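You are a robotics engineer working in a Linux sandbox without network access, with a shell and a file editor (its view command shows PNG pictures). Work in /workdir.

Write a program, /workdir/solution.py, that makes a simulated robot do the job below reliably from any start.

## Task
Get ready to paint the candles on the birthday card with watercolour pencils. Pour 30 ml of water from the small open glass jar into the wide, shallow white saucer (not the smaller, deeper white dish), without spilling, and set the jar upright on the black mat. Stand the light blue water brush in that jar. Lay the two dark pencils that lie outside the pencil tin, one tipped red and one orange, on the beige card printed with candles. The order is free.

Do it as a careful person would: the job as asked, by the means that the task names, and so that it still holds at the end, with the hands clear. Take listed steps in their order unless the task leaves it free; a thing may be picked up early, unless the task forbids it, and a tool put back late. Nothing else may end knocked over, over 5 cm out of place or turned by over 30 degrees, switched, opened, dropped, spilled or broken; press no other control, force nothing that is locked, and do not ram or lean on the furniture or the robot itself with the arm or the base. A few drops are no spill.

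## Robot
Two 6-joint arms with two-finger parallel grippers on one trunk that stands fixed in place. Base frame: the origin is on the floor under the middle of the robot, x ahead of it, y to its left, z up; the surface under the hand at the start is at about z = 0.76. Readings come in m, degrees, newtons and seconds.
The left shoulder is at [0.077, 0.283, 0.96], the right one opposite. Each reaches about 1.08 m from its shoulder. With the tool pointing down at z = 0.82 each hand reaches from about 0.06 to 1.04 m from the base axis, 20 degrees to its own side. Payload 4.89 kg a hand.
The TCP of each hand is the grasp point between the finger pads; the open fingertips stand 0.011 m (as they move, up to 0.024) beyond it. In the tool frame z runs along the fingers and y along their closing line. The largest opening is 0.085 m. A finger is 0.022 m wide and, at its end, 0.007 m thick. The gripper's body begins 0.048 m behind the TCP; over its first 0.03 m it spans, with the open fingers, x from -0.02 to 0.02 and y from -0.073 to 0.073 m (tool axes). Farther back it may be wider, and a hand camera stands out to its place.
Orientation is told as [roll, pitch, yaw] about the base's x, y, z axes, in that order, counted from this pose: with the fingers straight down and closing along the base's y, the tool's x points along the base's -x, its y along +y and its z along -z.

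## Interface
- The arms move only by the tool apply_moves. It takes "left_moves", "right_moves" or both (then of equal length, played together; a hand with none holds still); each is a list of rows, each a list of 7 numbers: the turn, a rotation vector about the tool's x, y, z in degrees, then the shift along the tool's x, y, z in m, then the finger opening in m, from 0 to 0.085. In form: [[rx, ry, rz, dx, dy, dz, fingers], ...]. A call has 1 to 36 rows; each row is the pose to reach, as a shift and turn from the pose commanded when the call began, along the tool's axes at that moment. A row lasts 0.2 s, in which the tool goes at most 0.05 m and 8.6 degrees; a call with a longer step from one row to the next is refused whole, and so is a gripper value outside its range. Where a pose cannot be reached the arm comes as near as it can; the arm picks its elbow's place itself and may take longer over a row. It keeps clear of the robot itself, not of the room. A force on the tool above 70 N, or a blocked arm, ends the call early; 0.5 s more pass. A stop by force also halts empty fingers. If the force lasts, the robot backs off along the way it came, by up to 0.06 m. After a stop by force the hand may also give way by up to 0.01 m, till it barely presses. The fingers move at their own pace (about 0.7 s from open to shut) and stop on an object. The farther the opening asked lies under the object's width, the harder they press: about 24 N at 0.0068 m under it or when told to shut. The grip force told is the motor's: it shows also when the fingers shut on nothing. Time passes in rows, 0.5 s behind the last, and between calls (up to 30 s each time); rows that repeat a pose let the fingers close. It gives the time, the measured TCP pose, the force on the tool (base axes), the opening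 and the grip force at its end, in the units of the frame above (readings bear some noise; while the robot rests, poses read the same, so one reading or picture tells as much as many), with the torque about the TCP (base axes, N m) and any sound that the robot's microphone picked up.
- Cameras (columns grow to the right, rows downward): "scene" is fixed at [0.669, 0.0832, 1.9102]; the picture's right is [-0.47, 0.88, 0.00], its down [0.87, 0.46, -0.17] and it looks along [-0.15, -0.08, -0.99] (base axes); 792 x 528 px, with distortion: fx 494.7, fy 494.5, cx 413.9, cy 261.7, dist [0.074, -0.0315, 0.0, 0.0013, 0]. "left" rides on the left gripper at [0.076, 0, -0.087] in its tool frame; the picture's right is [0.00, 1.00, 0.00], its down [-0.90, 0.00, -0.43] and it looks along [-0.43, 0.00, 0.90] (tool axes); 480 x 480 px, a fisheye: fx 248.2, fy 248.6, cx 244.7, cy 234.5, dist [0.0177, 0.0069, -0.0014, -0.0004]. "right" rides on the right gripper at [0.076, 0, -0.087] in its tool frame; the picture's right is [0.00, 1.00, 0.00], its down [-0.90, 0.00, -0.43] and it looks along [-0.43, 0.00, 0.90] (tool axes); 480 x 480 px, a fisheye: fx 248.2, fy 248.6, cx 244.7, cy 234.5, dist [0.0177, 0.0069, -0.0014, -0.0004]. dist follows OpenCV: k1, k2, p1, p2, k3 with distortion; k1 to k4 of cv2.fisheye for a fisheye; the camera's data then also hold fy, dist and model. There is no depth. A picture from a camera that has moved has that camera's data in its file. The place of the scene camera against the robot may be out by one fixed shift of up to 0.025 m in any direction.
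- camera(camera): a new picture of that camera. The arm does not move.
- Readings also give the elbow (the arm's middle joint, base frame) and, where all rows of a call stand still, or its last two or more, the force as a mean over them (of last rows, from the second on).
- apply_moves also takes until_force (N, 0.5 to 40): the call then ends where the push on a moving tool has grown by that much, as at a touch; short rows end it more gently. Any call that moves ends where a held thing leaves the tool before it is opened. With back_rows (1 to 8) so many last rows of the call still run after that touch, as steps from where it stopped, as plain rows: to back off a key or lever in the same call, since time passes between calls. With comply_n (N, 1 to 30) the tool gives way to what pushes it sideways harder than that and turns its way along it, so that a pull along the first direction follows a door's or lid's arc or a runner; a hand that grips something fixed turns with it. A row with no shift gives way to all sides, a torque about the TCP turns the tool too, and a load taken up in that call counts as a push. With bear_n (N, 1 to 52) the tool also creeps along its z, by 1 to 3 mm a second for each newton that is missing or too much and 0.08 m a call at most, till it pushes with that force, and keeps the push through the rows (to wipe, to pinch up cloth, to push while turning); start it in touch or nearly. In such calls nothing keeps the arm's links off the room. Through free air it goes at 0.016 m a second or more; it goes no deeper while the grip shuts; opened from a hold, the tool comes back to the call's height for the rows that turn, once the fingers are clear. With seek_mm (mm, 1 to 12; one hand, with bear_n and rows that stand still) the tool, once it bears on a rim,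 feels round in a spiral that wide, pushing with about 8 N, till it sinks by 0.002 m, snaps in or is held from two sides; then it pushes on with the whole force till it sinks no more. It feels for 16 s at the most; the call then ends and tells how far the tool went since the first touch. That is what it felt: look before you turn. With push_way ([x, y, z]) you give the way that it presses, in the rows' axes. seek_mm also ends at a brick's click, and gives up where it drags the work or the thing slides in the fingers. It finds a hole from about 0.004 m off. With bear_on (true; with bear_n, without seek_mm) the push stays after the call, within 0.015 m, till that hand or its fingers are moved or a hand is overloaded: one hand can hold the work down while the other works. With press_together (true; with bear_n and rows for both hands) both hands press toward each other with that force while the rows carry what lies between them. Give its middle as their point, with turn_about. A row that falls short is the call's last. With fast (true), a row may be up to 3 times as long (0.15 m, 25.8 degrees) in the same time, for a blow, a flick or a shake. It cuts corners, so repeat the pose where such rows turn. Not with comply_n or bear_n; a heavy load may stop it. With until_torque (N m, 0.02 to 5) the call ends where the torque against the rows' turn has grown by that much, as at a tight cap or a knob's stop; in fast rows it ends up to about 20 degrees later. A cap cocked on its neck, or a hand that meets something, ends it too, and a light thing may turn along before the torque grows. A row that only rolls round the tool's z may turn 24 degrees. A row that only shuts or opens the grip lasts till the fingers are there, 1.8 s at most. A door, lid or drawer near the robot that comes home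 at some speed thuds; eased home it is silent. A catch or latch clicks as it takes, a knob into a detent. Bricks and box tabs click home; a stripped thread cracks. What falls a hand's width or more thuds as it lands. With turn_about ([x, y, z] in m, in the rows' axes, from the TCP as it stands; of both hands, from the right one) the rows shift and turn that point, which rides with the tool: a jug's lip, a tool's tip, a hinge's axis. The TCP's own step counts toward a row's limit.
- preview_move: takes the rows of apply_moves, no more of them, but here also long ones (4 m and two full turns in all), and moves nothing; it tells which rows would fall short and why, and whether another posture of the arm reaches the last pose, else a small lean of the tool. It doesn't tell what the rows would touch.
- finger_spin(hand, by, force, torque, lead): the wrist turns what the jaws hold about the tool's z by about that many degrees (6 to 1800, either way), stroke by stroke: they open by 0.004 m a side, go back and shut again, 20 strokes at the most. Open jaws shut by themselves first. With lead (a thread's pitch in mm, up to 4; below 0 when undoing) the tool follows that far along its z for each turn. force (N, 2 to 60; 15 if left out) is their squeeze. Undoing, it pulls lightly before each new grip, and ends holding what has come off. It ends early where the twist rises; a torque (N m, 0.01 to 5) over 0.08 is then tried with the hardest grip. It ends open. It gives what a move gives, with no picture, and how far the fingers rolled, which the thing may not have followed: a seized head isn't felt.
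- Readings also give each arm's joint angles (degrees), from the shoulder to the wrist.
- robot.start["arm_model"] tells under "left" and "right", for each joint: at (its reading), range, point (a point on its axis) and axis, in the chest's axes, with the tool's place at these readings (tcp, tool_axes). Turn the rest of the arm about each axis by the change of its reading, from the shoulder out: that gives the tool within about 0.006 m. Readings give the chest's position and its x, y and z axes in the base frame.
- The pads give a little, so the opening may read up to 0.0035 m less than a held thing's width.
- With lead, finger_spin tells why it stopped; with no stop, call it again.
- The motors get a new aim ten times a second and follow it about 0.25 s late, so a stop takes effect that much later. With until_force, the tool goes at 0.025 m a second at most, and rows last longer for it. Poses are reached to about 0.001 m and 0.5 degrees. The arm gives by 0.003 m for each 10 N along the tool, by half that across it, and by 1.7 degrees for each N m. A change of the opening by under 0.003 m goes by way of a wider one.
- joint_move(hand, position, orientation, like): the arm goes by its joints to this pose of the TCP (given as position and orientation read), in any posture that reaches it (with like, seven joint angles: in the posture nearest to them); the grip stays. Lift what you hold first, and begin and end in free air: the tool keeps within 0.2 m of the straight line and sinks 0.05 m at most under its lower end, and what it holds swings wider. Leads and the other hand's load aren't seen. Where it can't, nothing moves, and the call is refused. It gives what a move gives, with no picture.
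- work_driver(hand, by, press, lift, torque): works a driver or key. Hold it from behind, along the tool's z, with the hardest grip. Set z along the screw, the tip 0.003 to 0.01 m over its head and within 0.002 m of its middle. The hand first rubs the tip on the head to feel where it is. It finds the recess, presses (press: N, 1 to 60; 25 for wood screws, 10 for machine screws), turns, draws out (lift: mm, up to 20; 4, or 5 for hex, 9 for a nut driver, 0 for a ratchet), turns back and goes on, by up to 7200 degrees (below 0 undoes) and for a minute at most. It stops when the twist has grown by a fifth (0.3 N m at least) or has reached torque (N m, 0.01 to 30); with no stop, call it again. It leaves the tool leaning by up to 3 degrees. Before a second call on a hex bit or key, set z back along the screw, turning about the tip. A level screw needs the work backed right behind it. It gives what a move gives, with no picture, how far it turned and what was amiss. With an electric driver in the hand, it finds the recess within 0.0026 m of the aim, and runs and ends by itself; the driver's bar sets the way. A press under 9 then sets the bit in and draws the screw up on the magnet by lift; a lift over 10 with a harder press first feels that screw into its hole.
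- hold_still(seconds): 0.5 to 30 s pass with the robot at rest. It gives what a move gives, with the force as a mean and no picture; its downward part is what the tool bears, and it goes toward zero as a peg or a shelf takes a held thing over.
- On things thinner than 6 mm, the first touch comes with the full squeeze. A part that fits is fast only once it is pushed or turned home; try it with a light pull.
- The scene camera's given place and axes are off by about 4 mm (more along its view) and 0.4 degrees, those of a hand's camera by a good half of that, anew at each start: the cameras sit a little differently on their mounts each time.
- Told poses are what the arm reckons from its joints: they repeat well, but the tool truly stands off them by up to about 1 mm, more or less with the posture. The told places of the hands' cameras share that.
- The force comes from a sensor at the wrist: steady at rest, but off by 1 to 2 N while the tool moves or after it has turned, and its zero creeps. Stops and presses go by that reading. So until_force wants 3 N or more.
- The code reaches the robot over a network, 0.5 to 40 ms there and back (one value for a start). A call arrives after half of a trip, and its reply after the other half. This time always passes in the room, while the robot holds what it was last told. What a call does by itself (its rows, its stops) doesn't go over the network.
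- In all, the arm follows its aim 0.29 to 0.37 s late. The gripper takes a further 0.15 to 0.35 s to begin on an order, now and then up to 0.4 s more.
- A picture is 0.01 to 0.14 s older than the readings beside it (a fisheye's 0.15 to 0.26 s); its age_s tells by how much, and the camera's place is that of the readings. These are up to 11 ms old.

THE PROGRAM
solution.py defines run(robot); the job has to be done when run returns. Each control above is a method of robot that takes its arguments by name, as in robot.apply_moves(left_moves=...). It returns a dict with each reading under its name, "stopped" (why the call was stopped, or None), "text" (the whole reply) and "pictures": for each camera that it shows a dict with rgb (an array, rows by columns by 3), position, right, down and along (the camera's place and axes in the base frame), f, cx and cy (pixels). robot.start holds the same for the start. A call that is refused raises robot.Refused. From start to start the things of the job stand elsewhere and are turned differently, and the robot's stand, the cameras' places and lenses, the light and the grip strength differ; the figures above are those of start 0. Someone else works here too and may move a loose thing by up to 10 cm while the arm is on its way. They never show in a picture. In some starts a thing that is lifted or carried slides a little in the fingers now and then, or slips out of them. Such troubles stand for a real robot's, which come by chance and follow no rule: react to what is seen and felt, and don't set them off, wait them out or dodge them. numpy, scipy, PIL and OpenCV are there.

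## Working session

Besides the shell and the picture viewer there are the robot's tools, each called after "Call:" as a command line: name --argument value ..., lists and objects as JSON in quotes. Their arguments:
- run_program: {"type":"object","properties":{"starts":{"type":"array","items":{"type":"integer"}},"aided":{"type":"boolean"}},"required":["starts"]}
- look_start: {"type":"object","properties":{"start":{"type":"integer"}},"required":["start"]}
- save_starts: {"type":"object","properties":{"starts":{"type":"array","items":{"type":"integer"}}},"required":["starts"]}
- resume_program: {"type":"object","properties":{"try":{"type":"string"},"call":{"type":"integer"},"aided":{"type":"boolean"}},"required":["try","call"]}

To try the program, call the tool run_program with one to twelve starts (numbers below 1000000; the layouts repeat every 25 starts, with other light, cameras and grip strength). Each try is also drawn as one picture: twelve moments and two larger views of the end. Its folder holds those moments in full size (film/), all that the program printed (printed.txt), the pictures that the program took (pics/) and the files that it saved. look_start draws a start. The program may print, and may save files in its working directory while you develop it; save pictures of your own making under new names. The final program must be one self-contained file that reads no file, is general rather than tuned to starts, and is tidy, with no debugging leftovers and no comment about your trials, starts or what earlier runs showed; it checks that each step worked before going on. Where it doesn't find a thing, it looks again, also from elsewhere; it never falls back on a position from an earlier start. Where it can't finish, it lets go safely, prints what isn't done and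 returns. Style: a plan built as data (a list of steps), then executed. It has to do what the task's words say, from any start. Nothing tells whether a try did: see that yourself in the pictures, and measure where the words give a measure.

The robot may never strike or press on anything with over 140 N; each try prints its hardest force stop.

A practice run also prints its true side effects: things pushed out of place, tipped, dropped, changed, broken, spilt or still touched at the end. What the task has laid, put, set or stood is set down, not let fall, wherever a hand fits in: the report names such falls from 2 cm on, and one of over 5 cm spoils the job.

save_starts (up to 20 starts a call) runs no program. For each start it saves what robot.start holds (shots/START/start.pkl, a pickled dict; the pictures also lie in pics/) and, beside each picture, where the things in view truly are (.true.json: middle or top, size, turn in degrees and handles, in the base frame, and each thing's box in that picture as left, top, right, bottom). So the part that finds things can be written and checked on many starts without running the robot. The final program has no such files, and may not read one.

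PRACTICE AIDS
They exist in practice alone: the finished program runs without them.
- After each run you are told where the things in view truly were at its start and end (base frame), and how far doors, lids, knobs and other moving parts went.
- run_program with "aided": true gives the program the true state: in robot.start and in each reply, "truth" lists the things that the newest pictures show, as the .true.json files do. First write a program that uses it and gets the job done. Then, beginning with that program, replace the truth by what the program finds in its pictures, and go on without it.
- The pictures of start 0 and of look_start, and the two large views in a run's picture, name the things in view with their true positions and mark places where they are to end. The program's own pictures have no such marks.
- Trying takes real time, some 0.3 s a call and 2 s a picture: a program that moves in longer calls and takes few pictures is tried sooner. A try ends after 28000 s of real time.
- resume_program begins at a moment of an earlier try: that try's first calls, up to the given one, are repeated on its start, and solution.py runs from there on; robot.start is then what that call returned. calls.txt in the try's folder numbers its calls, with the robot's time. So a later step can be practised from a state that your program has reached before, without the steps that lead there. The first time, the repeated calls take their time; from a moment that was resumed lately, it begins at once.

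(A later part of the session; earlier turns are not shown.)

```bash
cd /workdir; sed -n 1,520p solution.py
```

```text
"""Gets a craft table ready for painting a birthday card with watercolour pencils.

The job is a list of steps (make_plan) that execute() works through. Things are found with the hand
cameras: roughly from high up, then again from close by just before they are touched. Lengths are
in metres and angles in degrees, in the base frame unless a name or comment says otherwise.
"""
from collections import namedtuple
from functools import partial
from itertools import product

import cv2
import numpy as np
from scipy import ndimage
from scipy.spatial.transform import Rotation

TOOL_DOWN = np.diag([-1.0, 1.0, -1.0])     # the tool's axes at zero roll, pitch and yaw
TABLE_Z, MAT_Z, CARD_Z = 0.7595, 0.762, 0.763

JAR_RADIUS, JAR_HEIGHT = 0.037, 0.052
JAR_FLOOR = 0.0085                         # height of the jar's inner floor
SAUCER_RADIUS, SAUCER_HEIGHT = 0.056, 0.014
SAUCER_OUTLINE = 0.0583                    # its radius as it shows from above, at the water's level
MAT_SIZE, CARD_SIZE = (0.444, 0.695), (0.216, 0.140)
MAT_RULING = 0.0126                        # spacing of the lines printed on the mat
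MAT_TINT = -0.03                           # logarithm of the mat's red over its green or blue
MAT_CELL = 0.002                           # spacing of the map that is kept of the mat
PENCIL_LENGTH, PENCIL_WIDTH = 0.172, 0.0075
BRUSH_LENGTH, BRUSH_WIDTH = 0.155, 0.013
BRUSH_HOLD = 0.098                         # from the butt; this part stays outside the jar

Pose = namedtuple("Pose", "at yaw pitch")            # of a TCP whose closing line is level
Sighting = namedtuple("Sighting", "at angle score")  # a thing's middle (x, y) and its heading
# How the jar sits in a hand: the way from the TCP to its foot while it is upright, the hand's pitch
# at which it is upright, and how far it leans toward one finger.
Seat = namedtuple("Seat", "foot pitch roll")
Step = namedtuple("Step", "goal action check needs")


class Trouble(Exception):
    """Something did not go as intended; the step may be tried again."""


def heading(angle):
    return np.array([np.cos(np.radians(angle)), np.sin(np.radians(angle))])


def bearing(vector):
    return np.degrees(np.arctan2(vector[1], vector[0]))


def wrap(angle, period=360):
    return (angle + period / 2) % period - period / 2


def point(xy, z):
    return np.array([xy[0], xy[1], z], float)


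def distance(a, b):
    return float(np.linalg.norm(np.subtract(a, b)))


def turn(yaw, pitch=0.0):
    """Rotation that tips forward by pitch and then swings round the vertical by yaw."""
    (cy, sy), (cp, sp) = heading(yaw), heading(pitch)
    return np.array([[cy * cp, -sy, cy * sp], [sy * cp, cy, sy * sp], [-sp, 0.0, cp]])


def raised(pose, by):
    return pose._replace(at=pose.at + [0, 0, by])


def between(a, b, share):
    return type(a)(*(u + (v - u) * share for u, v in zip(a, b)))


# -------------------------------------------------------------------------------------- pictures

# Logarithms of brightness, red over blue and red over green: their differences do not depend on
# how bright the room is.
Tones = namedtuple("Tones", "light warmth redness seen")


class View:
    """One picture of a hand camera, with the geometry of the camera and the hand."""

    FIELD = 1.05        # radians from the optical axis

    def __init__(self, picture, arm):
        self.lens, self.gap = picture, arm.gap
        self.tcp, self.tool_axes = arm.measured()
        self.axes = np.array([picture["right"], picture["down"], picture["along"]], float).T
        self.calibrate(arm)

    def calibrate(self, arm):
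        """Applies what is known of this camera's true place and colour cast."""
        self.eye = self.lens["position"] + self.tool_axes @ arm.camera_offset
        self.rgb = np.float32(np.minimum(self.lens["rgb"] * arm.white_balance, 255))      # glare stays white
        red, green, blue = cv2.split(np.log(self.rgb + 8))
        rays = self.rays()
        clear = (rays @ self.axes[:, 2] > np.cos(self.FIELD)) & ~self.meets_hand(rays)
        self.tones = np.float32(np.dstack([np.log(self.rgb.mean(-1) + 8), red - blue, red - green, clear]))

    def spread(self, angle):
        return angle * np.polyval([*self.lens["dist"][::-1], 1], angle ** 2)

    def rays(self):
        """The direction in which each pixel looks."""
        rows, columns = np.indices(self.rgb.shape[:2])
        x, y = (columns - self.lens["cx"]) / self.lens["f"], (rows - self.lens["cy"]) / self.lens["fy"]
        radius, angles = np.maximum(np.hypot(x, y), 1e-9), np.linspace(0, 1.5, 300)
        angle = np.interp(radius, self.spread(angles), angles)
        return np.dstack([x * np.sin(angle) / radius, y * np.sin(angle) / radius, np.cos(angle)]) @ self.axes.T

    def meets_hand(self, rays):
        eye, rays = (self.eye - self.tcp) @ self.tool_axes, rays @ self.tool_axes
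        hidden = np.zeros(rays.shape[:-1], bool)
        for x in (0.014, 0.004, -0.004, -0.012):
            reach = (x - eye[0]) / np.minimum(rays[..., 0], -1e-6)
            y, z = np.abs(eye[1] + reach * rays[..., 1]) - self.gap / 2, eye[2] + reach * rays[..., 2]
            finger = (z < 0.026 - 1.6 * self.gap ** 2) & (y > -0.003) & ((y < 0.02) | (z < -0.01))
            hidden |= finger | (z < -0.04) | ((z < -0.022) & (y > -0.014))
        return hidden

    def hide(self, points):
        """Marks what lies behind the convex body through these points as unseen."""
        outline = cv2.convexHull(np.int32(np.column_stack(self.pixels(points))))
        self.tones[cv2.fillConvexPoly(np.zeros(self.rgb.shape[:2], np.uint8), outline, 1) > 0, 3] = 0

    def pixels(self, points):
        x, y, z = np.moveaxis(np.float32((points - self.eye) @ self.axes), -1, 0)
        side = np.maximum(np.hypot(x, y), 1e-9)
        scale = np.float32(self.spread(np.minimum(np.arctan2(side, z), 1.5)) / side)
        return (np.float32(self.lens["cx"] + self.lens["f"] * x * scale),
                np.float32(self.lens["cy"] + self.lens["fy"] * y * scale))

    def read(self, image, points):
        """Values of an image of this picture's size at a two-dimensional array of points."""
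        return cv2.remap(image, *self.pixels(points), cv2.INTER_LINEAR)

    def sample(self, points):
        *tones, clear = cv2.split(self.read(self.tones, points))
        return Tones(*tones, clear > 0.99)

    def probe(self, shape, places):
        """Tones of a shape's points (along, across, z), a row for each place (x, y, heading)."""
        x, y, angle = np.atleast_2d(places).T[..., None]
        (cos, sin), (along, across, z) = heading(angle), shape.T
        return self.sample(np.stack(np.broadcast_arrays(
            x + cos * along - sin * across, y + sin * along + cos * across, z), axis=-1))


def grid(*axes):
    """Every combination of the values along the axes, one a row."""
    return np.stack(np.meshgrid(*axes, indexing="ij"), axis=-1).reshape(-1, len(axes)).astype(float)


def rings(profile, angles):
    """Points at these angles on level circles, given as (radius, z), circle by circle."""
    radius, z = np.array(profile, float).T[..., None]
    cos, sin = heading(angles)
    return np.stack(np.broadcast_arrays(radius * cos, radius * sin, z), axis=-1).reshape(-1, 3)


def ramp(value, low, high):
    return np.clip((value - low) / (high - low), 0.0, 1.0)


def share(values, seen, least=0.6):
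    """Mean of what is seen of each row; it fades where less than the least part is seen."""
    return (values * seen).mean(-1) / np.maximum(seen.mean(-1), least)


def refine(score, guess, steps, rounds=4):
    """Climbs from guess to a maximum of score in ever finer steps. Returns its place and height."""
    best, moves = np.array(guess, float), grid(*([0, -step, step] if step else [0] for step in steps))
    for _ in range(10 * rounds):
        scores = score(best + moves)
        best += moves[np.argmax(scores)]
        if np.argmax(scores) == 0:
            moves, rounds = moves / 2, rounds - 1
            if not rounds:
                break
    return best, float(scores.max())


def search(score, places, steps, count=3, spacing=0.03):
    """Sightings at the best few of the places, kept apart and refined, the best first."""
    if not len(places):
        return []
    scores = np.concatenate([score(part) for part in np.array_split(places, len(places) // 1500 + 1)])
    found = []
    while len(found) < count and scores.max() > -np.inf:
        guess = places[np.argmax(scores)]
        scores[np.linalg.norm(places[:, :2] - guess[:2], axis=1) < spacing] = -np.inf
        best, height = refine(score, guess, steps)
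        found.append(Sighting(best[:2], wrap(best[2]), height))
    return sorted(found, key=lambda sighting: -sighting.score)


def around(xy, reach):
    return [(middle - reach, middle + reach) for middle in xy[:2]]


def spots(area, cell, *more):
    return grid(*(np.arange(low, high, cell) for low, high in area), *more)


def camera_shift(views):
    """How far a hand camera sits from its told place (tool axes), by the outline of its fingers."""
    half, margin, parts = views[0].gap / 2, 0.0015, np.linspace(0.1, 0.9, 10)[:, None]
    corners = np.array([[0.011, half + 0.006, 0.011], [0.011, half, 0.011],
                        [-0.011, half, 0.011], [-0.011, half, -0.0265]])
    outline = np.vstack([a + parts * (b - a) for a, b in zip(corners, corners[1:])])
    outward = np.repeat([[0, 0, margin], [0, 0, margin], [-margin, 0, 0]], len(parts), axis=0)

    def contrast(shifts):
        total = 0.0
        for view, finger, side in product(views, ([1, 1, 1], [1, -1, 1]), (1, -1)):
            points = (outline + side * outward) * finger - shifts[:, None]
            total += side * np.exp(view.sample(view.tcp + points @ view.tool_axes.T).light).mean(1)
        return total

    shifts = grid(*[np.arange(-0.01, 0.0101, 0.001)] * 3)
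    return refine(contrast, shifts[np.argmax(contrast(shifts))], [0.0005] * 3, rounds=2)[0]


def colour_gains(view):
    """Gains that take out a camera's colour cast, judged by the dark mat, which is never overexposed."""
    x, y = np.mgrid[0.5:1.05:0.004, -0.3:0.4:0.004]
    table = view.sample(np.dstack([x, y, np.full_like(x, MAT_Z)]))
    level = cv2.dilate(table.light, np.ones((5, 5)))
    mat = table.seen & (level <= np.percentile(level[table.seen], 30))
    gains = np.exp([MAT_TINT, np.median(table.redness[mat]), np.median(table.warmth[mat])])
    return gains / gains.min()


# --------------------------------------------------------------------------------------- finders
# Each takes a view and an area ((x from, to), (y from, to)) and returns sightings, the best first.

def outline_score(view, outline, margins, measure, least):
    """Scores places by how the tones just inside outline(0) differ from those just outside."""
    inner, outer = (np.vstack([outline(side * margin) for margin in margins]) for side in (-1, 1))

    def score(places):
        thing, ground = view.probe(inner, places), view.probe(outer, places)
        return share(measure(thing, ground), thing.seen & ground.seen, least)
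    return score


def rectangle(size, z, margin):
    parts, (length, width) = np.linspace(-0.45, 0.45, 8), size
    return np.vstack([grid(parts * length, [-width / 2 - margin, width / 2 + margin], [z]),
                      grid([-length / 2 - margin, length / 2 + margin], parts * width, [z])])


def find_outline(view, outline, measure, places, cell, spin, floor, least=0.6):
    rough = search(outline_score(view, outline, [cell], measure, least), places, [cell / 2, cell / 2, spin])
    fine = search(outline_score(view, outline, [cell, cell / 2, 0.0015], measure, least),
                  np.array([[*s.at, s.angle] for s in rough]), [cell / 2, cell / 2, spin])
    return [s._replace(angle=wrap(s.angle, 180)) for s in fine if s.score > floor]


def find_mat(view, area):
    def dark_on_wood(mat, wood):
        return ramp(wood.warmth - mat.warmth, 0.05, 0.2) * ramp(wood.light - mat.light, 0.1, 0.5)

    return find_outline(view, partial(rectangle, MAT_SIZE, MAT_Z), dark_on_wood,
                        spots(area, 0.02, np.arange(-24, 25, 4)), 0.02, 2, floor=0.55)


def find_card(view, area, least=0.6):
    def beige_on_mat(card, mat):
        beige = ramp(card.warmth - card.redness, 0.04, 0.08) * ramp(card.redness, 0.16, 0.11)
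        return beige * ramp(card.light - mat.light, 0.1, 0.4)

    return find_outline(view, partial(rectangle, CARD_SIZE, CARD_Z), beige_on_mat,
                        spots(area, 0.015, np.arange(0, 180, 9)), 0.012, 3, 0.65, least)


def find_saucer(view, area, least=0.6):
    """Told from the smaller dish by the size of its white rim."""
    def rim(margin):
        return rings([(SAUCER_RADIUS + margin, TABLE_Z + SAUCER_HEIGHT)], np.arange(0, 360, 7.5))

    def white_on_table(china, table):
        bluer = (china.light - china.warmth) - (table.light - table.warmth)
        return ramp(bluer, 0.1, 0.35) * ramp(np.abs(china.warmth - china.redness), 0.2, 0.14)

    return find_outline(view, rim, white_on_table, spots(area, 0.005, [0]), 0.005, 0, 0.7, least)


def map_mat(view, mat):
    """A grid of points on the mat, whether each shows bare, ruled mat, and the middle of the
    pencil tin, which is the largest dark patch without the ruling."""
    length, width = MAT_SIZE
    x, y = np.mgrid[-length / 2:length / 2:MAT_CELL, -width / 2:width / 2:MAT_CELL]
    points = np.dstack([x, y, 0 * x]) @ turn(mat.angle).T + point(mat.at, MAT_Z)
    tones = view.sample(points)
    ground = ndimage.gaussian_filter(ndimage.grey_opening(tones.light, 4), 1)
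    lines = tones.light - ndimage.gaussian_filter(tones.light, 3)
    ruling = np.minimum(*(np.abs(ndimage.gaussian_filter(lines * np.exp(2j * np.pi * w / MAT_RULING), 9))
                          for w in (x, y)))
    margin = (np.abs(x) > length / 2 - 0.035) | (np.abs(y) > width / 2 - 0.035)
    ruled = (ruling > 0.25 * np.percentile(ruling, 85)) | margin
    dark = (ground < np.percentile(ground, 95) - 0.6) & tones.seen
    grey = np.abs(ndimage.gaussian_filter(tones.warmth, 1.5)) < 0.25
    tin = points.reshape(-1, 3)[np.argmax(ndimage.distance_transform_edt(dark & ~ruled))]
    return points[..., :2], ruled & dark & grey, Sighting(tin[:2], 0.0, 1.0)


def rod_score(view, stretches, flank):
    """Scores rods (x, y, heading, z, slope) by stretches of (points along it, measure, weight).
    A measure compares the tones on the rod's middle line with those at one side of it."""
    def score(rods):
        x, y, angle, z, slope = rods.T[..., None]
        (cos, sin), (run, rise), total = heading(angle), heading(slope), 1.0
        for along, measure, weight in stretches:
            middle, left, right = (
                view.sample(np.dstack([x + cos * run * along - sin * side, y + sin * run * along + cos * side,
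                                       z + rise * along])) for side in (0, flank, -flank))
            values = np.minimum(measure(middle, left), measure(middle, right))
            total = total * (1 - weight + weight * share(values, middle.seen & left.seen & right.seen))
        return total
    return score


def marks(view, area, z, radius, measure, floor):
    """The places where measure(tones) stands out most from its surroundings."""
    x, y = np.meshgrid(*(np.arange(low - 0.09, high + 0.09, 0.002) for low, high in area), indexing="ij")
    tones = view.sample(np.dstack([x, y, np.full_like(x, z)]))
    size = 2 * round(radius / 0.002) + 1
    height = ndimage.white_tophat(ndimage.gaussian_filter(measure(tones), size / 8), 2 * size) * tones.seen
    top = (height == ndimage.maximum_filter(height, size)) & (height > floor)
    return np.column_stack([x[top], y[top]])[np.argsort(-height[top])[:60]]


def swung_about(pivots, along, step, z):
    """Level rods at all headings whose point at along lies on one of the pivots."""
    index, offset, angle, z, slope = grid(range(len(pivots)), along, np.arange(0, 360, step), [z], [0]).T
    return np.column_stack([pivots[index.astype(int)] - (offset * heading(angle)).T, angle, z, slope])


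def distinct(sightings, area, floor):
    """The good sightings within the area, the best first, each thing once."""
    kept = []
    for new in sorted(sightings, key=lambda sighting: -sighting.score):
        inside = all(low <= value <= high for value, (low, high) in zip(new.at, area))
        if inside and new.score > floor and all(distance(new.at, old.at) > 0.015 for old in kept):
            kept.append(new)
    return kept


def lies_in_tin(view, pencil):
    """Whether a row of dark pencils with vivid caps lies alongside this one."""
    place, sides = [*pencil.at, pencil.angle], np.arange(-28, 29) * 0.002
    caps = view.probe(grid([0.079], sides, [CARD_Z + 0.002]), place)
    bodies = view.probe(grid(np.linspace(-0.06, 0.06, 13), sides, [CARD_Z + 0.002]), place)
    light = bodies.light.reshape(13, -1).mean(0)
    pencils = ((caps.redness > 0.3) | (caps.warmth < -0.25) | ~caps.seen)[0] & (light < light[28] + 0.4)
    return max(pencils[sides > 0.007].mean(), pencils[sides < -0.007].mean()) > 0.3


def find_pencils(view, area):
    """Lone dark pencils with a red or orange cap; the heading points to the cap."""
    def darker(pencil, ground):
        contrast = ndimage.uniform_filter1d(ground.light - pencil.light, 4)     # evens out the mat's ruling
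        return np.tanh(np.maximum(contrast, 0) / 0.3) * ramp(pencil.redness, 0.3, 0.2)

    def redder(cap, ground):
        return np.tanh(np.maximum(cap.redness - np.maximum(ground.redness, 0.1), 0) / 0.2)

    def bare(cone, _):
        return ramp(cone.warmth, 0.1, 0.3)

    z = TABLE_Z + 0.005
    stretches = [(np.linspace(-0.066, 0.066, 43), darker, 1.0), (np.linspace(0.076, 0.082, 3), redder, 0.9),
                 (np.linspace(-0.077, -0.073, 2), bare, 0.4)]
    caps = marks(view, area, z, 0.006, lambda tones: tones.redness, 0.1)
    found = search(rod_score(view, stretches, 0.009), swung_about(caps, [0.079], 2, z),
                   [0.002, 0.002, 1.5, 0, 0], count=6, spacing=0.015)
    return [pencil for pencil in distinct(found, area, floor=0.35) if not lies_in_tin(view, pencil)]


def brush_score(view, origin):
    """Scores rods whose given point lies origin from the butt: a blue barrel, then a white ferrule."""
    def bluer(barrel, ground):
        return np.tanh(np.maximum(np.minimum(ground.warmth, 0) - barrel.warmth, 0) / 0.25)

    def white(ferrule, ground):
        return ramp(np.abs(ferrule.warmth), 0.3, 0.15) * np.tanh(np.abs(ferrule.light - ground.light) / 0.3)

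    return rod_score(view, [(np.linspace(0.003, 0.1, 17) - origin, bluer, 1.0),
                            (np.linspace(0.105, 0.13, 7) - origin, white, 0.35)], 0.014)


def find_brush(view, area):
    """The brush lying flat; the heading points from the butt to the bristles."""
    z = MAT_Z + BRUSH_WIDTH / 2
    blues = marks(view, area, z, 0.01, lambda tones: -np.minimum(tones.warmth, 0), 0.12)
    found = search(brush_score(view, BRUSH_LENGTH / 2), swung_about(blues, np.arange(-0.065, 0.02, 0.01), 6, z),
                   [0.004, 0.004, 3, 0, 0], count=4, spacing=0.01)
    return distinct(found, area, floor=0.8)


def brush_stands_in(view, jar):
    """Whether the brush leans out of the jar with its butt on the floor."""
    angle, aside, back, z, slope = grid(np.arange(0, 360, 3), np.arange(-2, 3) * 0.004, [0.022, 0.027, 0.032],
                                        [MAT_Z + JAR_FLOOR + 0.004], [37, 40, 43, 46]).T
    butts = jar.at + (aside * heading(angle + 90) - back * heading(angle)).T
    return brush_score(view, 0.0)(np.column_stack([butts, angle, z, slope])).max() > 0.45


JAR_RINGS = [*product((0.0305, 0.0335, 0.0365), (0.051, 0.047, 0.043, 0.039, 0.035)), (0.0365, 0.031)]


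def ring_score(view, profile, step, evenness):
    """Scores places by how closely the picture's edges run along these circles round them."""
    light = cv2.GaussianBlur(view.tones[..., 0], (0, 0), 0.7)
    gx, gy = cv2.Scharr(light, -1, 1, 0) / 32, cv2.Scharr(light, -1, 0, 1) / 32
    xx, yy, xy = (cv2.GaussianBlur(part, (0, 0), 0.8) for part in (gx * gx, gy * gy, gx * gy))
    edges = np.dstack([yy - xx, -2 * xy]) * (view.tones[..., 3] / (xx + yy + 0.02 ** 2))[..., None]
    shape = rings(profile, np.arange(0, 360, step)).reshape(len(profile), -1, 3) + [0, 0, MAT_Z]

    def score(places):
        u, v = view.pixels(shape + (places * [1, 1, 0])[:, None, None])
        du, dv = (np.roll(w, -1, axis=-1) - np.roll(w, 1, axis=-1) for w in (u, v))
        u, v, du, dv = (w.reshape(len(places), -1) for w in (u, v, du, dv))
        cos, sin = cv2.split(cv2.remap(edges, u, v, cv2.INTER_LINEAR))
        ways = np.exp(2j * np.arctan2(dv, du))
        ways -= ways.mean(-1, keepdims=True)        # so that parallel stripes score nothing
        sectors = (cos * ways.real + sin * ways.imag).reshape(len(places), len(profile), 12, -1).mean((1, 3))
        return sectors.mean(-1) - evenness * sectors.std(-1)
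    return score


def glassiness(view, at):
    """From 0 to 1: whether the neck of a jar there is colourless and full of fine glints."""
    light, patch = cv2.GaussianBlur(view.tones[..., 0], (0, 0), 0.6), np.ones((5, 5), np.uint8)
    glints = cv2.morphologyEx(light, cv2.MORPH_CLOSE, patch) - cv2.morphologyEx(light, cv2.MORPH_OPEN, patch)
    neck = rings(JAR_RINGS, np.arange(0, 360, 5))[None] + point(at, MAT_Z)
    return (ramp(np.median(view.read(glints, neck)), 0.03, 0.07)
            * ramp(np.median(view.sample(neck).warmth), 0.32, 0.22))


def find_jar(view, area, floor=0.25):
    """The clear jar shows as many edges that all run round one upright axis."""
    rough, fine = ring_score(view, JAR_RINGS[::3], 10, 1.0), ring_score(view, JAR_RINGS, 3, 0.0)
    found = []
    for jar in search(rough, spots(area, 0.005, [0]), [0.002, 0.002, 0], count=5):
        at = search(fine, spots(around(jar.at, 0.006), 0.001, [0]), [0.0005, 0.0005, 0], count=1)[0].at
        found.append(Sighting(at, 0.0, jar.score * glassiness(view, at)))
    return distinct(found, area, floor)


# The arcs that show on the jar from close by: radius and height in mm, from what angle to what angle
# on either side of the point nearest to the camera, and how bright (dark, if negative).
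JAR_ARCS = [(31.8, 4.5, 0, 25, 2), (34.0, 4.7, 0, 22, -1), (33.0, 4.7, 30, 48, 1),              # foot
            (36.0, 9.5, 60, 75, 1), (36.5, 21.5, 62, 78, 1),                                    # wall
            (37.0, 31.3, 58, 80, 1), (37.5, 32.3, 0, 55, 1), (36.0, 32.5, 72, 88, 1),           # shoulder
            (35.7, 38.5, 0, 35, -1), (34.6, 39.8, 0, 55, 1), (36.0, 42.5, 55, 72, 1),           # neck
            (36.5, 44.8, 0, 45, 2), (36.0, 45.8, 0, 45, -2), (35.5, 46.6, 0, 45, 1),            # near rim
            (36.8, 44.8, 58, 80, 1), (34.0, 45.5, 58, 75, -1), (36.0, 48.0, 65, 85, 1),         # its sides
            (30.0, 43.6, 120, 180, -2), (33.0, 45.5, 115, 180, 1), (32.5, 39.7, 130, 180, 1)]   # far rim
NEAR_RIM = np.array([-0.036, 0, 0.046])


def jar_in_hand(view, guess, may_swing):
    """The Seat of the held jar, sought first near the guess, and how well the picture matches it."""
    light = np.ascontiguousarray(view.tones[..., 0])
    lines = np.tanh((cv2.GaussianBlur(light, (0, 0), 0.8) - cv2.GaussianBlur(light, (0, 0), 2.5)) / 0.06)
    shape = np.vstack([rings([(radius, z)], 180 + np.outer([1, -1], np.linspace(start, end, 9)[1::2]).ravel())
                       for radius, z, start, end, _ in JAR_ARCS]) / 1000 - NEAR_RIM
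    weights = np.repeat([arc[-1] for arc in JAR_ARCS], 8)
    hand = view.tool_axes @ TOOL_DOWN
    eye = (view.eye - view.tcp) @ hand

    def placed(fits):
        """A fit is the near rim's distance and dip from the camera, its y, a pitch and a roll."""
        far, dip, y, pitch, roll = fits.T
        ahead, below = far * heading(dip)
        axes = Rotation.from_euler("YX", np.column_stack([-pitch, roll]), degrees=True).as_matrix()
        return np.column_stack([eye[0] + ahead, y, eye[2] - below]), axes

    def feet(fits):
        rims, axes = placed(fits)
        return Rotation.from_euler("Y", fits[:, 3:4], degrees=True).apply(rims - axes @ NEAR_RIM)

    def score(fits, some=slice(None)):
        rims, axes = placed(fits)
        points = (view.tcp + rims @ hand.T)[:, None] + shape[some] @ (hand @ axes).transpose(0, 2, 1)
        return view.read(lines, points) @ weights[some] / np.abs(weights[some]).sum()

    def best_of(fits, count):
        scores = np.concatenate([score(part, slice(0, None, 3)) for part in np.array_split(fits, 30)])
        steps = [0.001, 0.15, 0.0005, float(may_swing), 1]
        return max((refine(score, start, steps, 3) for start in fits[np.argsort(-scores)[:count]]),
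                   key=lambda found: found[1])

    def pitches(reach, step):
        return guess.pitch + (np.arange(-reach, reach + 1, step) if may_swing else np.zeros(1))

    x, y, z = turn(0, -guess.pitch) @ (guess.foot + NEAR_RIM) - eye
    fit, match = best_of(grid(np.hypot(x, z) + np.arange(-3, 4) * 0.0015, bearing([x, -z]) + np.arange(-9, 10) * 0.3,
                              y + eye[1] + np.arange(-2, 3) * 0.001, pitches(2, 1), [guess.roll]), 4)
    if match < 0.6:
        fits = grid(np.arange(0.05, 0.12, 0.002), np.arange(28, 68, 0.35), [0], pitches(14, 2), [guess.roll])
        between_fingers = np.all(np.abs(feet(fits) - [0, 0, -0.042]) < 0.025, axis=1)
        far_fit, far_match = best_of(fits[between_fingers], 25)
        if far_match > max(match + 0.03, 0.49):
            fit, match = far_fit, far_match
    return Seat(feet(fit[None])[0], fit[3], fit[4]), match


def saucer_past_jar(view, jar, area):
    """Finds the saucer by what the held, upright jar leaves in sight of its rim."""
    view.hide(rings([(0.031, 0), (0.038, 0.008), (0.039, JAR_HEIGHT + 0.002)], np.arange(0, 360, 10)) + jar.at)
    return distinct(find_saucer(view, area, least=0.3), area, floor=0.78)
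```

```bash
cd /workdir; sed -n 520,960p solution.py
```

```text
def pool_radius(view, saucer):
    """The radius of the bluish pool in the saucer, whose outline gives the scale; 0 if there is none."""
    circle = rings([(1, 0)], np.arange(0, 360, 3))

    def bluer_inside(discs):
        middles = np.column_stack([discs[:, :2], np.full(len(discs), TABLE_Z + 0.0115)])[:, None]
        inner, outer = (view.sample(middles + circle * (discs[:, 2, None, None] + side)) for side in (-0.001, 0.001))
        return np.tanh((outer.warmth + outer.redness - inner.warmth - inner.redness) / 0.15).mean(-1)

    def fit(smallest, largest):
        discs = spots(around(saucer.at, 0.003), 0.001, np.arange(smallest, largest, 0.001))
        disc, match = refine(bluer_inside, discs[np.argmax(bluer_inside(discs))], [0.0005] * 3)
        return disc[2] if match > 0.28 else 0.0

    return fit(0.03, 0.05) * SAUCER_OUTLINE / (fit(0.055, 0.061) or SAUCER_OUTLINE)


# ------------------------------------------------------------------------------------------ arms

OPEN = 0.085
FINGERTIP = 0.024           # how far nearly shut fingertips stand beyond the TCP
TRAVEL_Z = 0.93             # an empty hand crosses the work area above this height


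class Arm:
    """One arm with its gripper and camera, moved through poses in the base frame."""

    HAND, WRIST, SIDESTEP, SPAN = 0.242, 0.1, 0.134, 0.813

    def __init__(self, robot, side):
        self.robot, self.side = robot, side
        self.sign = 1 if side == "left" else -1
        self.base = np.add(robot.start["chest position"], robot.start["arm_model"][side]["point"][0])
        self.rest = Pose(np.array([0.38, 0.52 * self.sign, 1.06]), 0.0, 0.0)
        self.reading = robot.start
        self.opening = OPEN
        self.pose = Pose(None, 0.0, 0.0)
        self.missed = []        # poses that turned out to be out of reach
        self.camera_offset, self.white_balance = np.zeros(3), np.ones(3)
        self._adopt_reading(1.0)

    @property
    def gap(self):
        return self.reading[self.side + "_finger_gap"]

    @property
    def fingertips(self):
        return self.pose.at + FINGERTIP * self.axes[:, 2]

    def measured(self):
        angles = self.reading[self.side + "_orientation"]
        axes = Rotation.from_euler("xyz", angles, degrees=True).as_matrix() @ TOOL_DOWN
        return np.array(self.reading[self.side + "_position"]), axes

    def _adopt_reading(self, share):
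        """Rows count from the commanded pose; draws the record of it toward the measured one."""
        at, axes = self.measured()
        if share == 1.0:
            self.at, self.axes = at, axes
            yaw = self.pose.yaw + wrap(bearing(axes[:, 1]) - 90 - self.pose.yaw)
            self.pose = Pose(at, yaw, bearing([-axes[2, 2], axes[2, 0]]))
        else:
            error = Rotation.from_matrix(axes @ self.axes.T).as_rotvec()
            self.axes = Rotation.from_rotvec(share * error).as_matrix() @ self.axes
            self.at = self.at + share * (at - self.at)

    def facing(self, xy):
        """The yaw at which the hand points along the arm when it is over xy."""
        way = np.subtract(xy[:2], self.base[:2])
        sidestep = min(1.0, self.SIDESTEP / np.linalg.norm(way))
        return bearing(way) + self.sign * np.degrees(np.arcsin(sidestep))

    def strain(self, *poses):
        """How awkward the worst of these poses is: about 0 to 1, infinite if out of reach."""
        worst = 0.0
        for pose in poses:
            up = turn(pose.yaw, pose.pitch)[:, 2]
            wrist = pose.at + self.HAND * up
            facing = self.facing(wrist)
            across = point(heading(facing + 90), 0)
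            link = np.cross(across, up)
            forearm_end = wrist - self.WRIST * link / np.linalg.norm(link)
            way = forearm_end - self.base
            stretch = np.linalg.norm(way - across * (way @ across))
            ahead = way[:2] @ heading(facing)
            roll = abs(pose.yaw - facing)
            if stretch > self.SPAN or ahead < 0.1 or roll > 160 or forearm_end[2] < TABLE_Z + 0.125:
                return np.inf
            other_arm = distance(wrist[:2], self.base[:2] * [1, -1])
            misses = sum(distance(pose.at, miss.at) < 0.15 and distance(pose[1:], miss[1:]) < 12
                         for miss in self.missed)
            worst = max(worst, (stretch - 0.78) / 0.033, (0.25 - ahead) / 0.15, (roll - 110) / 50,
                        (0.36 - other_arm) / 0.04, 5 * misses)
        return worst

    def follow(self, poses, opening=None, **options):
        """Goes through the poses, one a row. Returns why it stopped early, or None."""
        self.opening = self.opening if opening is None else opening
        calls = -(-len(poses) // 36)
        for part in np.array_split(np.arange(len(poses)), calls):
            rows = []
            for index in part:
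                pose = poses[index]
                axes = turn(pose.yaw, pose.pitch) @ TOOL_DOWN
                spin = Rotation.from_matrix(self.axes.T @ axes).as_rotvec(degrees=True)
                rows.append(np.r_[spin, self.axes.T @ (pose.at - self.at), self.opening].tolist())
            self.reading = self.robot.apply_moves(**{self.side + "_moves": rows}, **options)
            self.pose, self.at, self.axes = pose, pose.at, axes
            if self.reading["stopped"]:
                self._adopt_reading(1.0)
                return self.reading["stopped"]
            if any("out of reach" in key for key in self.reading):
                self._adopt_reading(1.0)
                if distance(self.at, pose.at) > 0.004:
                    self.missed.append(poses[-1])
                    return "out of reach"
            elif distance(self.measured()[0], pose.at) > 0.012:
                self._adopt_reading(1.0)
                return "off its way"
            elif pose.at[2] > TABLE_Z + 0.04:
                self._adopt_reading(0.3)
        return None

    def line(self, goal, pace, spin, ease=True):
        """Rows from here to goal, of at most pace metres and spin degrees each."""
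        start = self.pose
        steps = max(distance(start.at, goal.at) / pace,
                    np.hypot(goal.yaw - start.yaw, goal.pitch - start.pitch) / spin)
        count = max(1, int(np.ceil(steps * (np.pi / 2 if ease else 1))))
        shares = np.arange(1, count + 1) / count
        if ease:
            shares = (1 - np.cos(np.pi * shares)) / 2
        return [between(start, goal, share) for share in shares]

    def move(self, goal, opening=None, pace=0.046, spin=8.0):
        stopped = self.follow(self.line(goal, pace, spin), opening)
        if stopped:
            raise Trouble(f"the {self.side} hand did not get there: {stopped}")

    def feel(self, goal, force=5.0, pace=0.003):
        """Creeps toward goal. Returns True if something was touched on the way."""
        return bool(self.follow(self.line(goal, pace, 3.0, ease=False), until_force=force))

    def grip(self, opening):
        self.follow([self.pose], opening)
        return self.gap

    def travel(self, goal):
        """Takes the empty hand to goal, over the top of whatever stands between."""
        if distance(self.pose.at[:2], goal.at[:2]) > 0.06 or abs(self.pose.yaw - goal.yaw) > 30:
            for end in (self.pose, goal):
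                if end.at[2] < TRAVEL_Z - 0.005:
                    self.move(self.within_reach(end._replace(at=point(end.at, TRAVEL_Z))))
        self.move(goal, OPEN)

    def within_reach(self, pose):
        """The pose itself, or one shifted along the arm as far as it takes to reach it."""
        inward = point(-heading(self.facing(pose.at)), 0)
        options = [pose._replace(at=pose.at + way * shift * inward)
                   for shift in np.arange(0, 0.2, 0.01) for way in (1, -1)]
        return next((option for option in options if self.strain(option) < np.inf), pose)

    def park(self):
        if distance(self.pose.at, self.rest.at) > 0.01:
            self.travel(self.rest)

    def look(self):
        return View(self.robot.camera(camera=self.side)["pictures"][self.side], self)


# ------------------------------------------------------------------------------------- the table

WORK_AREA = [(0.15, 1.15), (-0.55, 0.75)]
MAT_AREA = [(0.55, 1.1), (-0.1, 0.45)]      # where the middle of the mat may be
LOOKOUTS = {"left": [(0.62, 0.18, 1.14, -20), (0.80, 0.18, 1.06, -25), (0.47, 0.36, 1.10, 0)],
            "right": [(0.62, -0.13, 1.14, -20), (0.80, -0.05, 1.06, -25), (0.47, -0.1, 1.10, 0)]}
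LOOKOUT_SHIFTS = [(0, 0, 0), (-0.05, -0.1, -0.06), (0.05, 0.1, -0.06)]
HAND_SIZE = (0.044, 0.135)                  # of a pinching hand, up to the height of the jar
HEAD_SIZE, HEAD_AHEAD = (0.14, 0.15), -0.03  # of hand and camera higher up, and where their middle is


def inside(xy, sheet, size, margin=0.0):
    """Whether xy lies on a rectangular sheet, at least margin from its edges."""
    offset = point(xy[:2] - sheet.at, 0) @ turn(sheet.angle)
    return bool(np.all(np.abs(offset[:2]) < np.divide(size, 2) - margin))


def clearance(place, middle, angle, size):
    """How far a place lies outside a rectangle; either may be given many at a time."""
    (x, y), (cos, sin) = np.moveaxis(place[..., :2] - middle[..., :2], -1, 0), heading(angle)
    along, across = np.abs(cos * x + sin * y), np.abs(cos * y - sin * x)
    return np.hypot(np.maximum(along - size[0] / 2, 0), np.maximum(across - size[1] / 2, 0))


def ahead_of(place, angle, by):
    return place[..., :2] + by * np.moveaxis(heading(angle), 0, -1)


def cheapest(options, what):
    """Of (cost, choice) pairs, the choice that costs least."""
    cost, choice = min(options, key=lambda option: option[0], default=(np.inf, None))
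    if cost == np.inf:
        raise Trouble(f"no way to {what}")
    return choice


class Known(dict):
    """The latest sighting of each thing."""

    def __missing__(self, name):
        raise Trouble(f"the {name} is not to be found")


class Desk:
    """The two arms, and what they have seen of the table and done to it."""

    def __init__(self, robot):
        self.robot = robot
        self.arms = [Arm(robot, "left"), Arm(robot, "right")]
        self.known = Known()
        self.surveys = 0
        self.mat_points = None      # a grid on the mat ...
        self.bare = False           # ... and which of its points have been seen bare
        self.spots = []             # clear places on the mat for the jar, the best first
        self.hold = None            # a JarHold while the jar is in a hand
        self.lug_yaws = []          # yaws of a hand at which it met the jar's wire lugs ...
        self.clear_yaws = []        # ... and at which it did not
        self.kept = JAR_ML          # ml left in the jar by the farthest tilt so far
        self.poured = 0.0           # ml seen in the saucer
        self.lean = None            # heading of the bristles while the brush stands in the jar
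        self.pencils = []           # other sightings of loose pencils
        self.left_at = []           # about where pencils have left the fingers
        self.blocked = []           # where the fingers met something on their way down
        self.laid = []              # the pencils seen on the card

    def use(self, arm):
        for other in self.arms:
            if other is not arm:
                other.park()
        return arm

    def survey(self):
        """Looks over the whole table, each time from somewhat different places."""
        views = []
        for arm in self.arms:
            for *at, pitch in LOOKOUTS[arm.side]:
                pose = Pose(np.add(at, LOOKOUT_SHIFTS[self.surveys % len(LOOKOUT_SHIFTS)]), 0.0, pitch)
                self.use(arm).travel(arm.within_reach(pose))
                views.append(arm.look())
            if not self.surveys:
                arm.camera_offset, arm.white_balance = camera_shift(views[-3:-1]), colour_gains(views[-3])
                for view in views[-3:]:
                    view.calibrate(arm)
        self.surveys += 1
        if "mat" not in self.known and not self.sight("mat", views, MAT_AREA):
            return
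        on_mat = [(middle - size / 2, middle + size / 2) for middle, size in zip(self.known["mat"].at, MAT_SIZE)]
        for name in ("card", "jar", "brush"):
            self.sight(name, views, on_mat) or self.sight(name, views, WORK_AREA)
        self.sight("saucer", views, WORK_AREA)
        self.pencils = [pencil for view in views for pencil in self.loose_pencils(view, WORK_AREA)]
        self.known.pop("pencil", None)
        self.mat_points, bare, self.known["tin"] = map_mat(views[0], self.known["mat"])
        self.bare = self.bare | bare
        self.choose_spots()
        self.next_pencil()

    def choose_spots(self):
        """Ranks places for the jar: roomy, near the saucer, and clear of a hand at brush or pencil."""
        places = self.mat_points[::3, ::3].reshape(-1, 2)
        room = MAT_CELL * ndimage.distance_transform_edt(np.pad(self.bare, 1))[1:-1:3, 1:-1:3].ravel()
        cost = places[:, 0] + 0.3 * np.linalg.norm(places - self.known.get("saucer", self.known["mat"]).at, axis=1)
        if "card" in self.known:
            room = np.minimum(room, clearance(places, self.known["card"].at, self.known["card"].angle, CARD_SIZE))
        rods = [(pencil, PENCIL_LENGTH, 0.0) for pencil in [self.known.get("pencil"), *self.pencils]]
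        for rod, length, hold in rods + [(self.known.get("brush"), BRUSH_LENGTH, BRUSH_HOLD - BRUSH_LENGTH / 2)]:
            if rod:
                room = np.minimum(room, clearance(places, rod.at, rod.angle, (length, 0)))
                elbow_room = clearance(places, ahead_of(rod.at, rod.angle, hold), rod.angle, HAND_SIZE)
                cost += (1.0 if hold else 0.03) * ramp(elbow_room, 0.06, 0.045)
        cost -= 4 * np.minimum(room, 0.062)
        self.spots = []
        for index in np.argsort(cost):
            if room[index] > 0.05 and all(distance(places[index], spot) > 0.02 for spot in self.spots):
                self.spots.append(places[index])

    def sight(self, name, views, area=None):
        """Looks for a thing in pictures, by default near its last place. Returns it, or None."""
        finder = {"mat": find_mat, "card": find_card, "saucer": find_saucer, "brush": find_brush,
                  "jar": find_jar if area else partial(find_jar, floor=0.17), "pencil": self.loose_pencils}[name]
        last = self.known.pop(name, None)
        found = [thing for view in views for thing in finder(view, area or around(last.at, 0.12))]
        if found:
            found.sort(key=lambda thing: -thing.score)
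            best = [thing for thing in found if thing.score > 0.8 * found[0].score]
            self.known[name] = found[0] if area else min(best, key=lambda thing: distance(thing.at, last.at))
        return self.known.get(name)

    def crowds_spot(self, pencil):
        return any(distance(pencil.at, spot) < 0.14 for spot in self.spots[:1])

    def next_pencil(self):
        """Turns to another pencil from the last survey: one by the jar's spot, else the likeliest."""
        self.known.pop("pencil", None)
        if self.pencils:
            best = self.known["pencil"] = max(self.pencils, key=lambda pencil: self.crowds_spot(pencil) + pencil.score)
            self.pencils = [pencil for pencil in self.pencils if distance(pencil.at, best.at) > 0.02]

    def loose_pencils(self, view, area):
        """A pencil shows poorly on the dark mat, so a faint sighting counts where one has been left."""
        def credible(pencil):
            return pencil.score > 0.8 or any(
                distance(pencil.at, left.at) < 0.1 and abs(wrap(pencil.angle - left.angle, 180)) < 25
                for left in self.left_at)

        return [pencil for pencil in find_pencils(view, area) if credible(pencil) and not self.on_card(pencil)]

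    def on_card(self, pencil):
        ends = [pencil.at + way * PENCIL_LENGTH / 2 * heading(pencil.angle) for way in (1, -1)]
        return "card" in self.known and all(inside(end, self.known["card"], CARD_SIZE) for end in ends)

    def surface(self, xy):
        return MAT_Z if inside(xy, self.where("mat"), MAT_SIZE, -0.015) else TABLE_Z

    def where(self, name):
        """The thing as last seen; if it is lost, the table is searched for it."""
        for _ in LOOKOUT_SHIFTS:
            if name not in self.known:
                self.survey()
        return self.known[name]

    def hover(self, xy, height, swing, shunned):
        """Takes a hand over xy, if possible not that of the shunned arm. Returns its arm."""
        options = []
        for arm, pitch, back in product(self.arms, (-25, -10), np.arange(0, 0.3, 0.02)):
            yaw = arm.facing(xy) + swing
            pose = Pose(point(xy - back * heading(yaw), height), yaw, pitch)
            detour = distance(arm.pose.at, pose.at) + (distance(arm.pose.at, arm.rest.at) < 0.01) * 0.3
            cost = 0.3 * arm.strain(pose) + 10 * back + (pitch + 25) / 50 + detour + 1.5 * (arm is shunned)
            options.append((cost, (arm, pose)))
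        arm, pose = cheapest(options, "look there")
        self.use(arm).travel(pose)
        return arm

    def inspect(self, name, height=TRAVEL_Z):
        """Looks at a thing from close by, if need be with each hand in turn. Returns it and the picture."""
        arm = None
        for swing in (0, 0, 30, -30):
            arm = self.hover(self.where(name).at, height, swing, shunned=arm)
            view = arm.look()
            if self.sight(name, [view]):
                return self.known[name], view
        raise Trouble(f"the {name} cannot be made out from close by")

    def approach(self, name, plan, heights):
        """Brings a hand down over a thing in stages and aims anew from a picture at each.
        plan(sighting) gives the arm and its grasp. Returns them."""
        for _ in range(4):
            thing = self.where(name)
            arm, grasp = plan(thing)
            for height in heights:
                self.use(arm).travel(arm.within_reach(raised(grasp, height)))
                last, thing = thing, self.sight(name, [arm.look()])
                if not thing or distance(thing.at, last.at) > 0.012 or abs(wrap(thing.angle - last.angle, 180)) > 10:
                    break
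                grasp = Pose(grasp.at + point(thing.at - last.at, 0), grasp.yaw + wrap(thing.angle - last.angle, 180),
                             grasp.pitch)
            else:
                return arm, grasp
        raise Trouble(f"the {name} is never where it was last seen")


# --------------------------------------------------------------------------------------- the jar

POUR_ML, POUR_TOLERANCE = 30.0, 3.0
POUR_SCATTER = 2.0          # ml by which a pour may fall short although the jar was full enough
JAR_ML = 70.0               # what the jar is taken to hold until the saucer tells otherwise
JAR_KEEPS = [(24, 59), (30.5, 55), (40, 49.7), (47, 45.7), (72, 32)]      # ml, the tilt that leaves them in
SAUCER_HOLDS = [(0.032, 0), (0.0408, 23.5), (0.043, 30), (0.047, 41)]   # the pool's radius, ml
JAR_GRIP = 0.022            # height of the TCP over the jar's foot, about that of its centre of mass
JAR_HOVER = 0.053           # from the grasp up to where the fingers are clear of the rim
JAR_CARRY_Z = MAT_Z + 0.023
POUR_PITCH = -25            # of the hand on the upright jar; its camera then sees into the mouth
STEEPEST_PITCH = -44


class JarHold:
    """The jar in a hand. A jar's Pose is that of the middle of its foot, with its tilt as the pitch."""

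    def __init__(self, arm, firm):
        self.arm, self.grasp = arm, arm.pose
        self.firm = firm            # whether the jar sits well enough to pour with
        self.seat = Seat(np.array([0, 0, MAT_Z - arm.pose.at[2]]), arm.pose.pitch, 0.0)

    @property
    def pose(self):
        hand = self.arm.pose
        tilt = hand.pitch - self.seat.pitch
        return Pose(hand.at + turn(hand.yaw, tilt) @ self.seat.foot, hand.yaw, tilt)

    def hand(self, jar):
        return jar_hand(jar, self.seat.pitch, self.seat.foot)

    def move(self, jar, pace=0.02, spin=5.0):
        """Takes the jar to a pose, then looks how it sits in the fingers. Returns the picture."""
        self.arm.move(self.hand(jar), pace=pace, spin=spin)
        return self.check()

    def check(self):
        if self.arm.gap < 0.06:
            raise Trouble("the jar has slipped out of the fingers")
        view = self.arm.look()
        rim_in_sight = self.seat.pitch > POUR_PITCH - 7
        seat, match = jar_in_hand(view, self.seat, may_swing=rim_in_sight)
        if match < 0.45:        # it has probably slid down to its rim, unless the view is poor anyway
            seat = self.seat._replace(foot=point(self.seat.foot, -0.048)) if rim_in_sight else self.seat
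        slid, swung = distance(seat.foot, self.seat.foot), abs(seat.pitch - self.seat.pitch)
        if slid > 0.003 or swung > 0.8:
            self.seat = between(self.seat, seat, 1.0 if slid > 0.005 or swung > 2 else 0.5)
        self.firm &= distance(seat.foot, [0, 0, -JAR_GRIP]) < 0.012 and -7 < seat.pitch - POUR_PITCH < 10
        return view

    def carry(self, xy, yaw, while_firm=False):
        """Carries the jar upright and low, in short legs. Returns the last picture."""
        goal = Pose(point(xy, JAR_CARRY_Z), yaw, 0.0)
        for _ in range(50):
            jar = self.pose
            if jar.at[2] < JAR_CARRY_Z - 0.004 or abs(jar.pitch) > 4:
                self.move(Pose(point(jar.at, JAR_CARRY_Z), jar.yaw, 0.0), pace=0.008, spin=3)
                continue
            legs = np.ceil(max(distance(jar.at, goal.at) / 0.045, abs(jar.yaw - yaw) / 25, 1))
            view = self.move(between(jar, goal, 1 / legs)._replace(pitch=0.0))
            if distance(self.pose.at, goal.at) < 0.005 or (while_firm and not self.firm):
                return view
        raise Trouble("the jar does not stay put in the fingers")


def jar_hand(jar, pitch, foot=(0, 0, -JAR_GRIP)):
    return Pose(jar.at - turn(jar.yaw, jar.pitch) @ foot, jar.yaw, max(pitch + jar.pitch, STEEPEST_PITCH - 1))
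```

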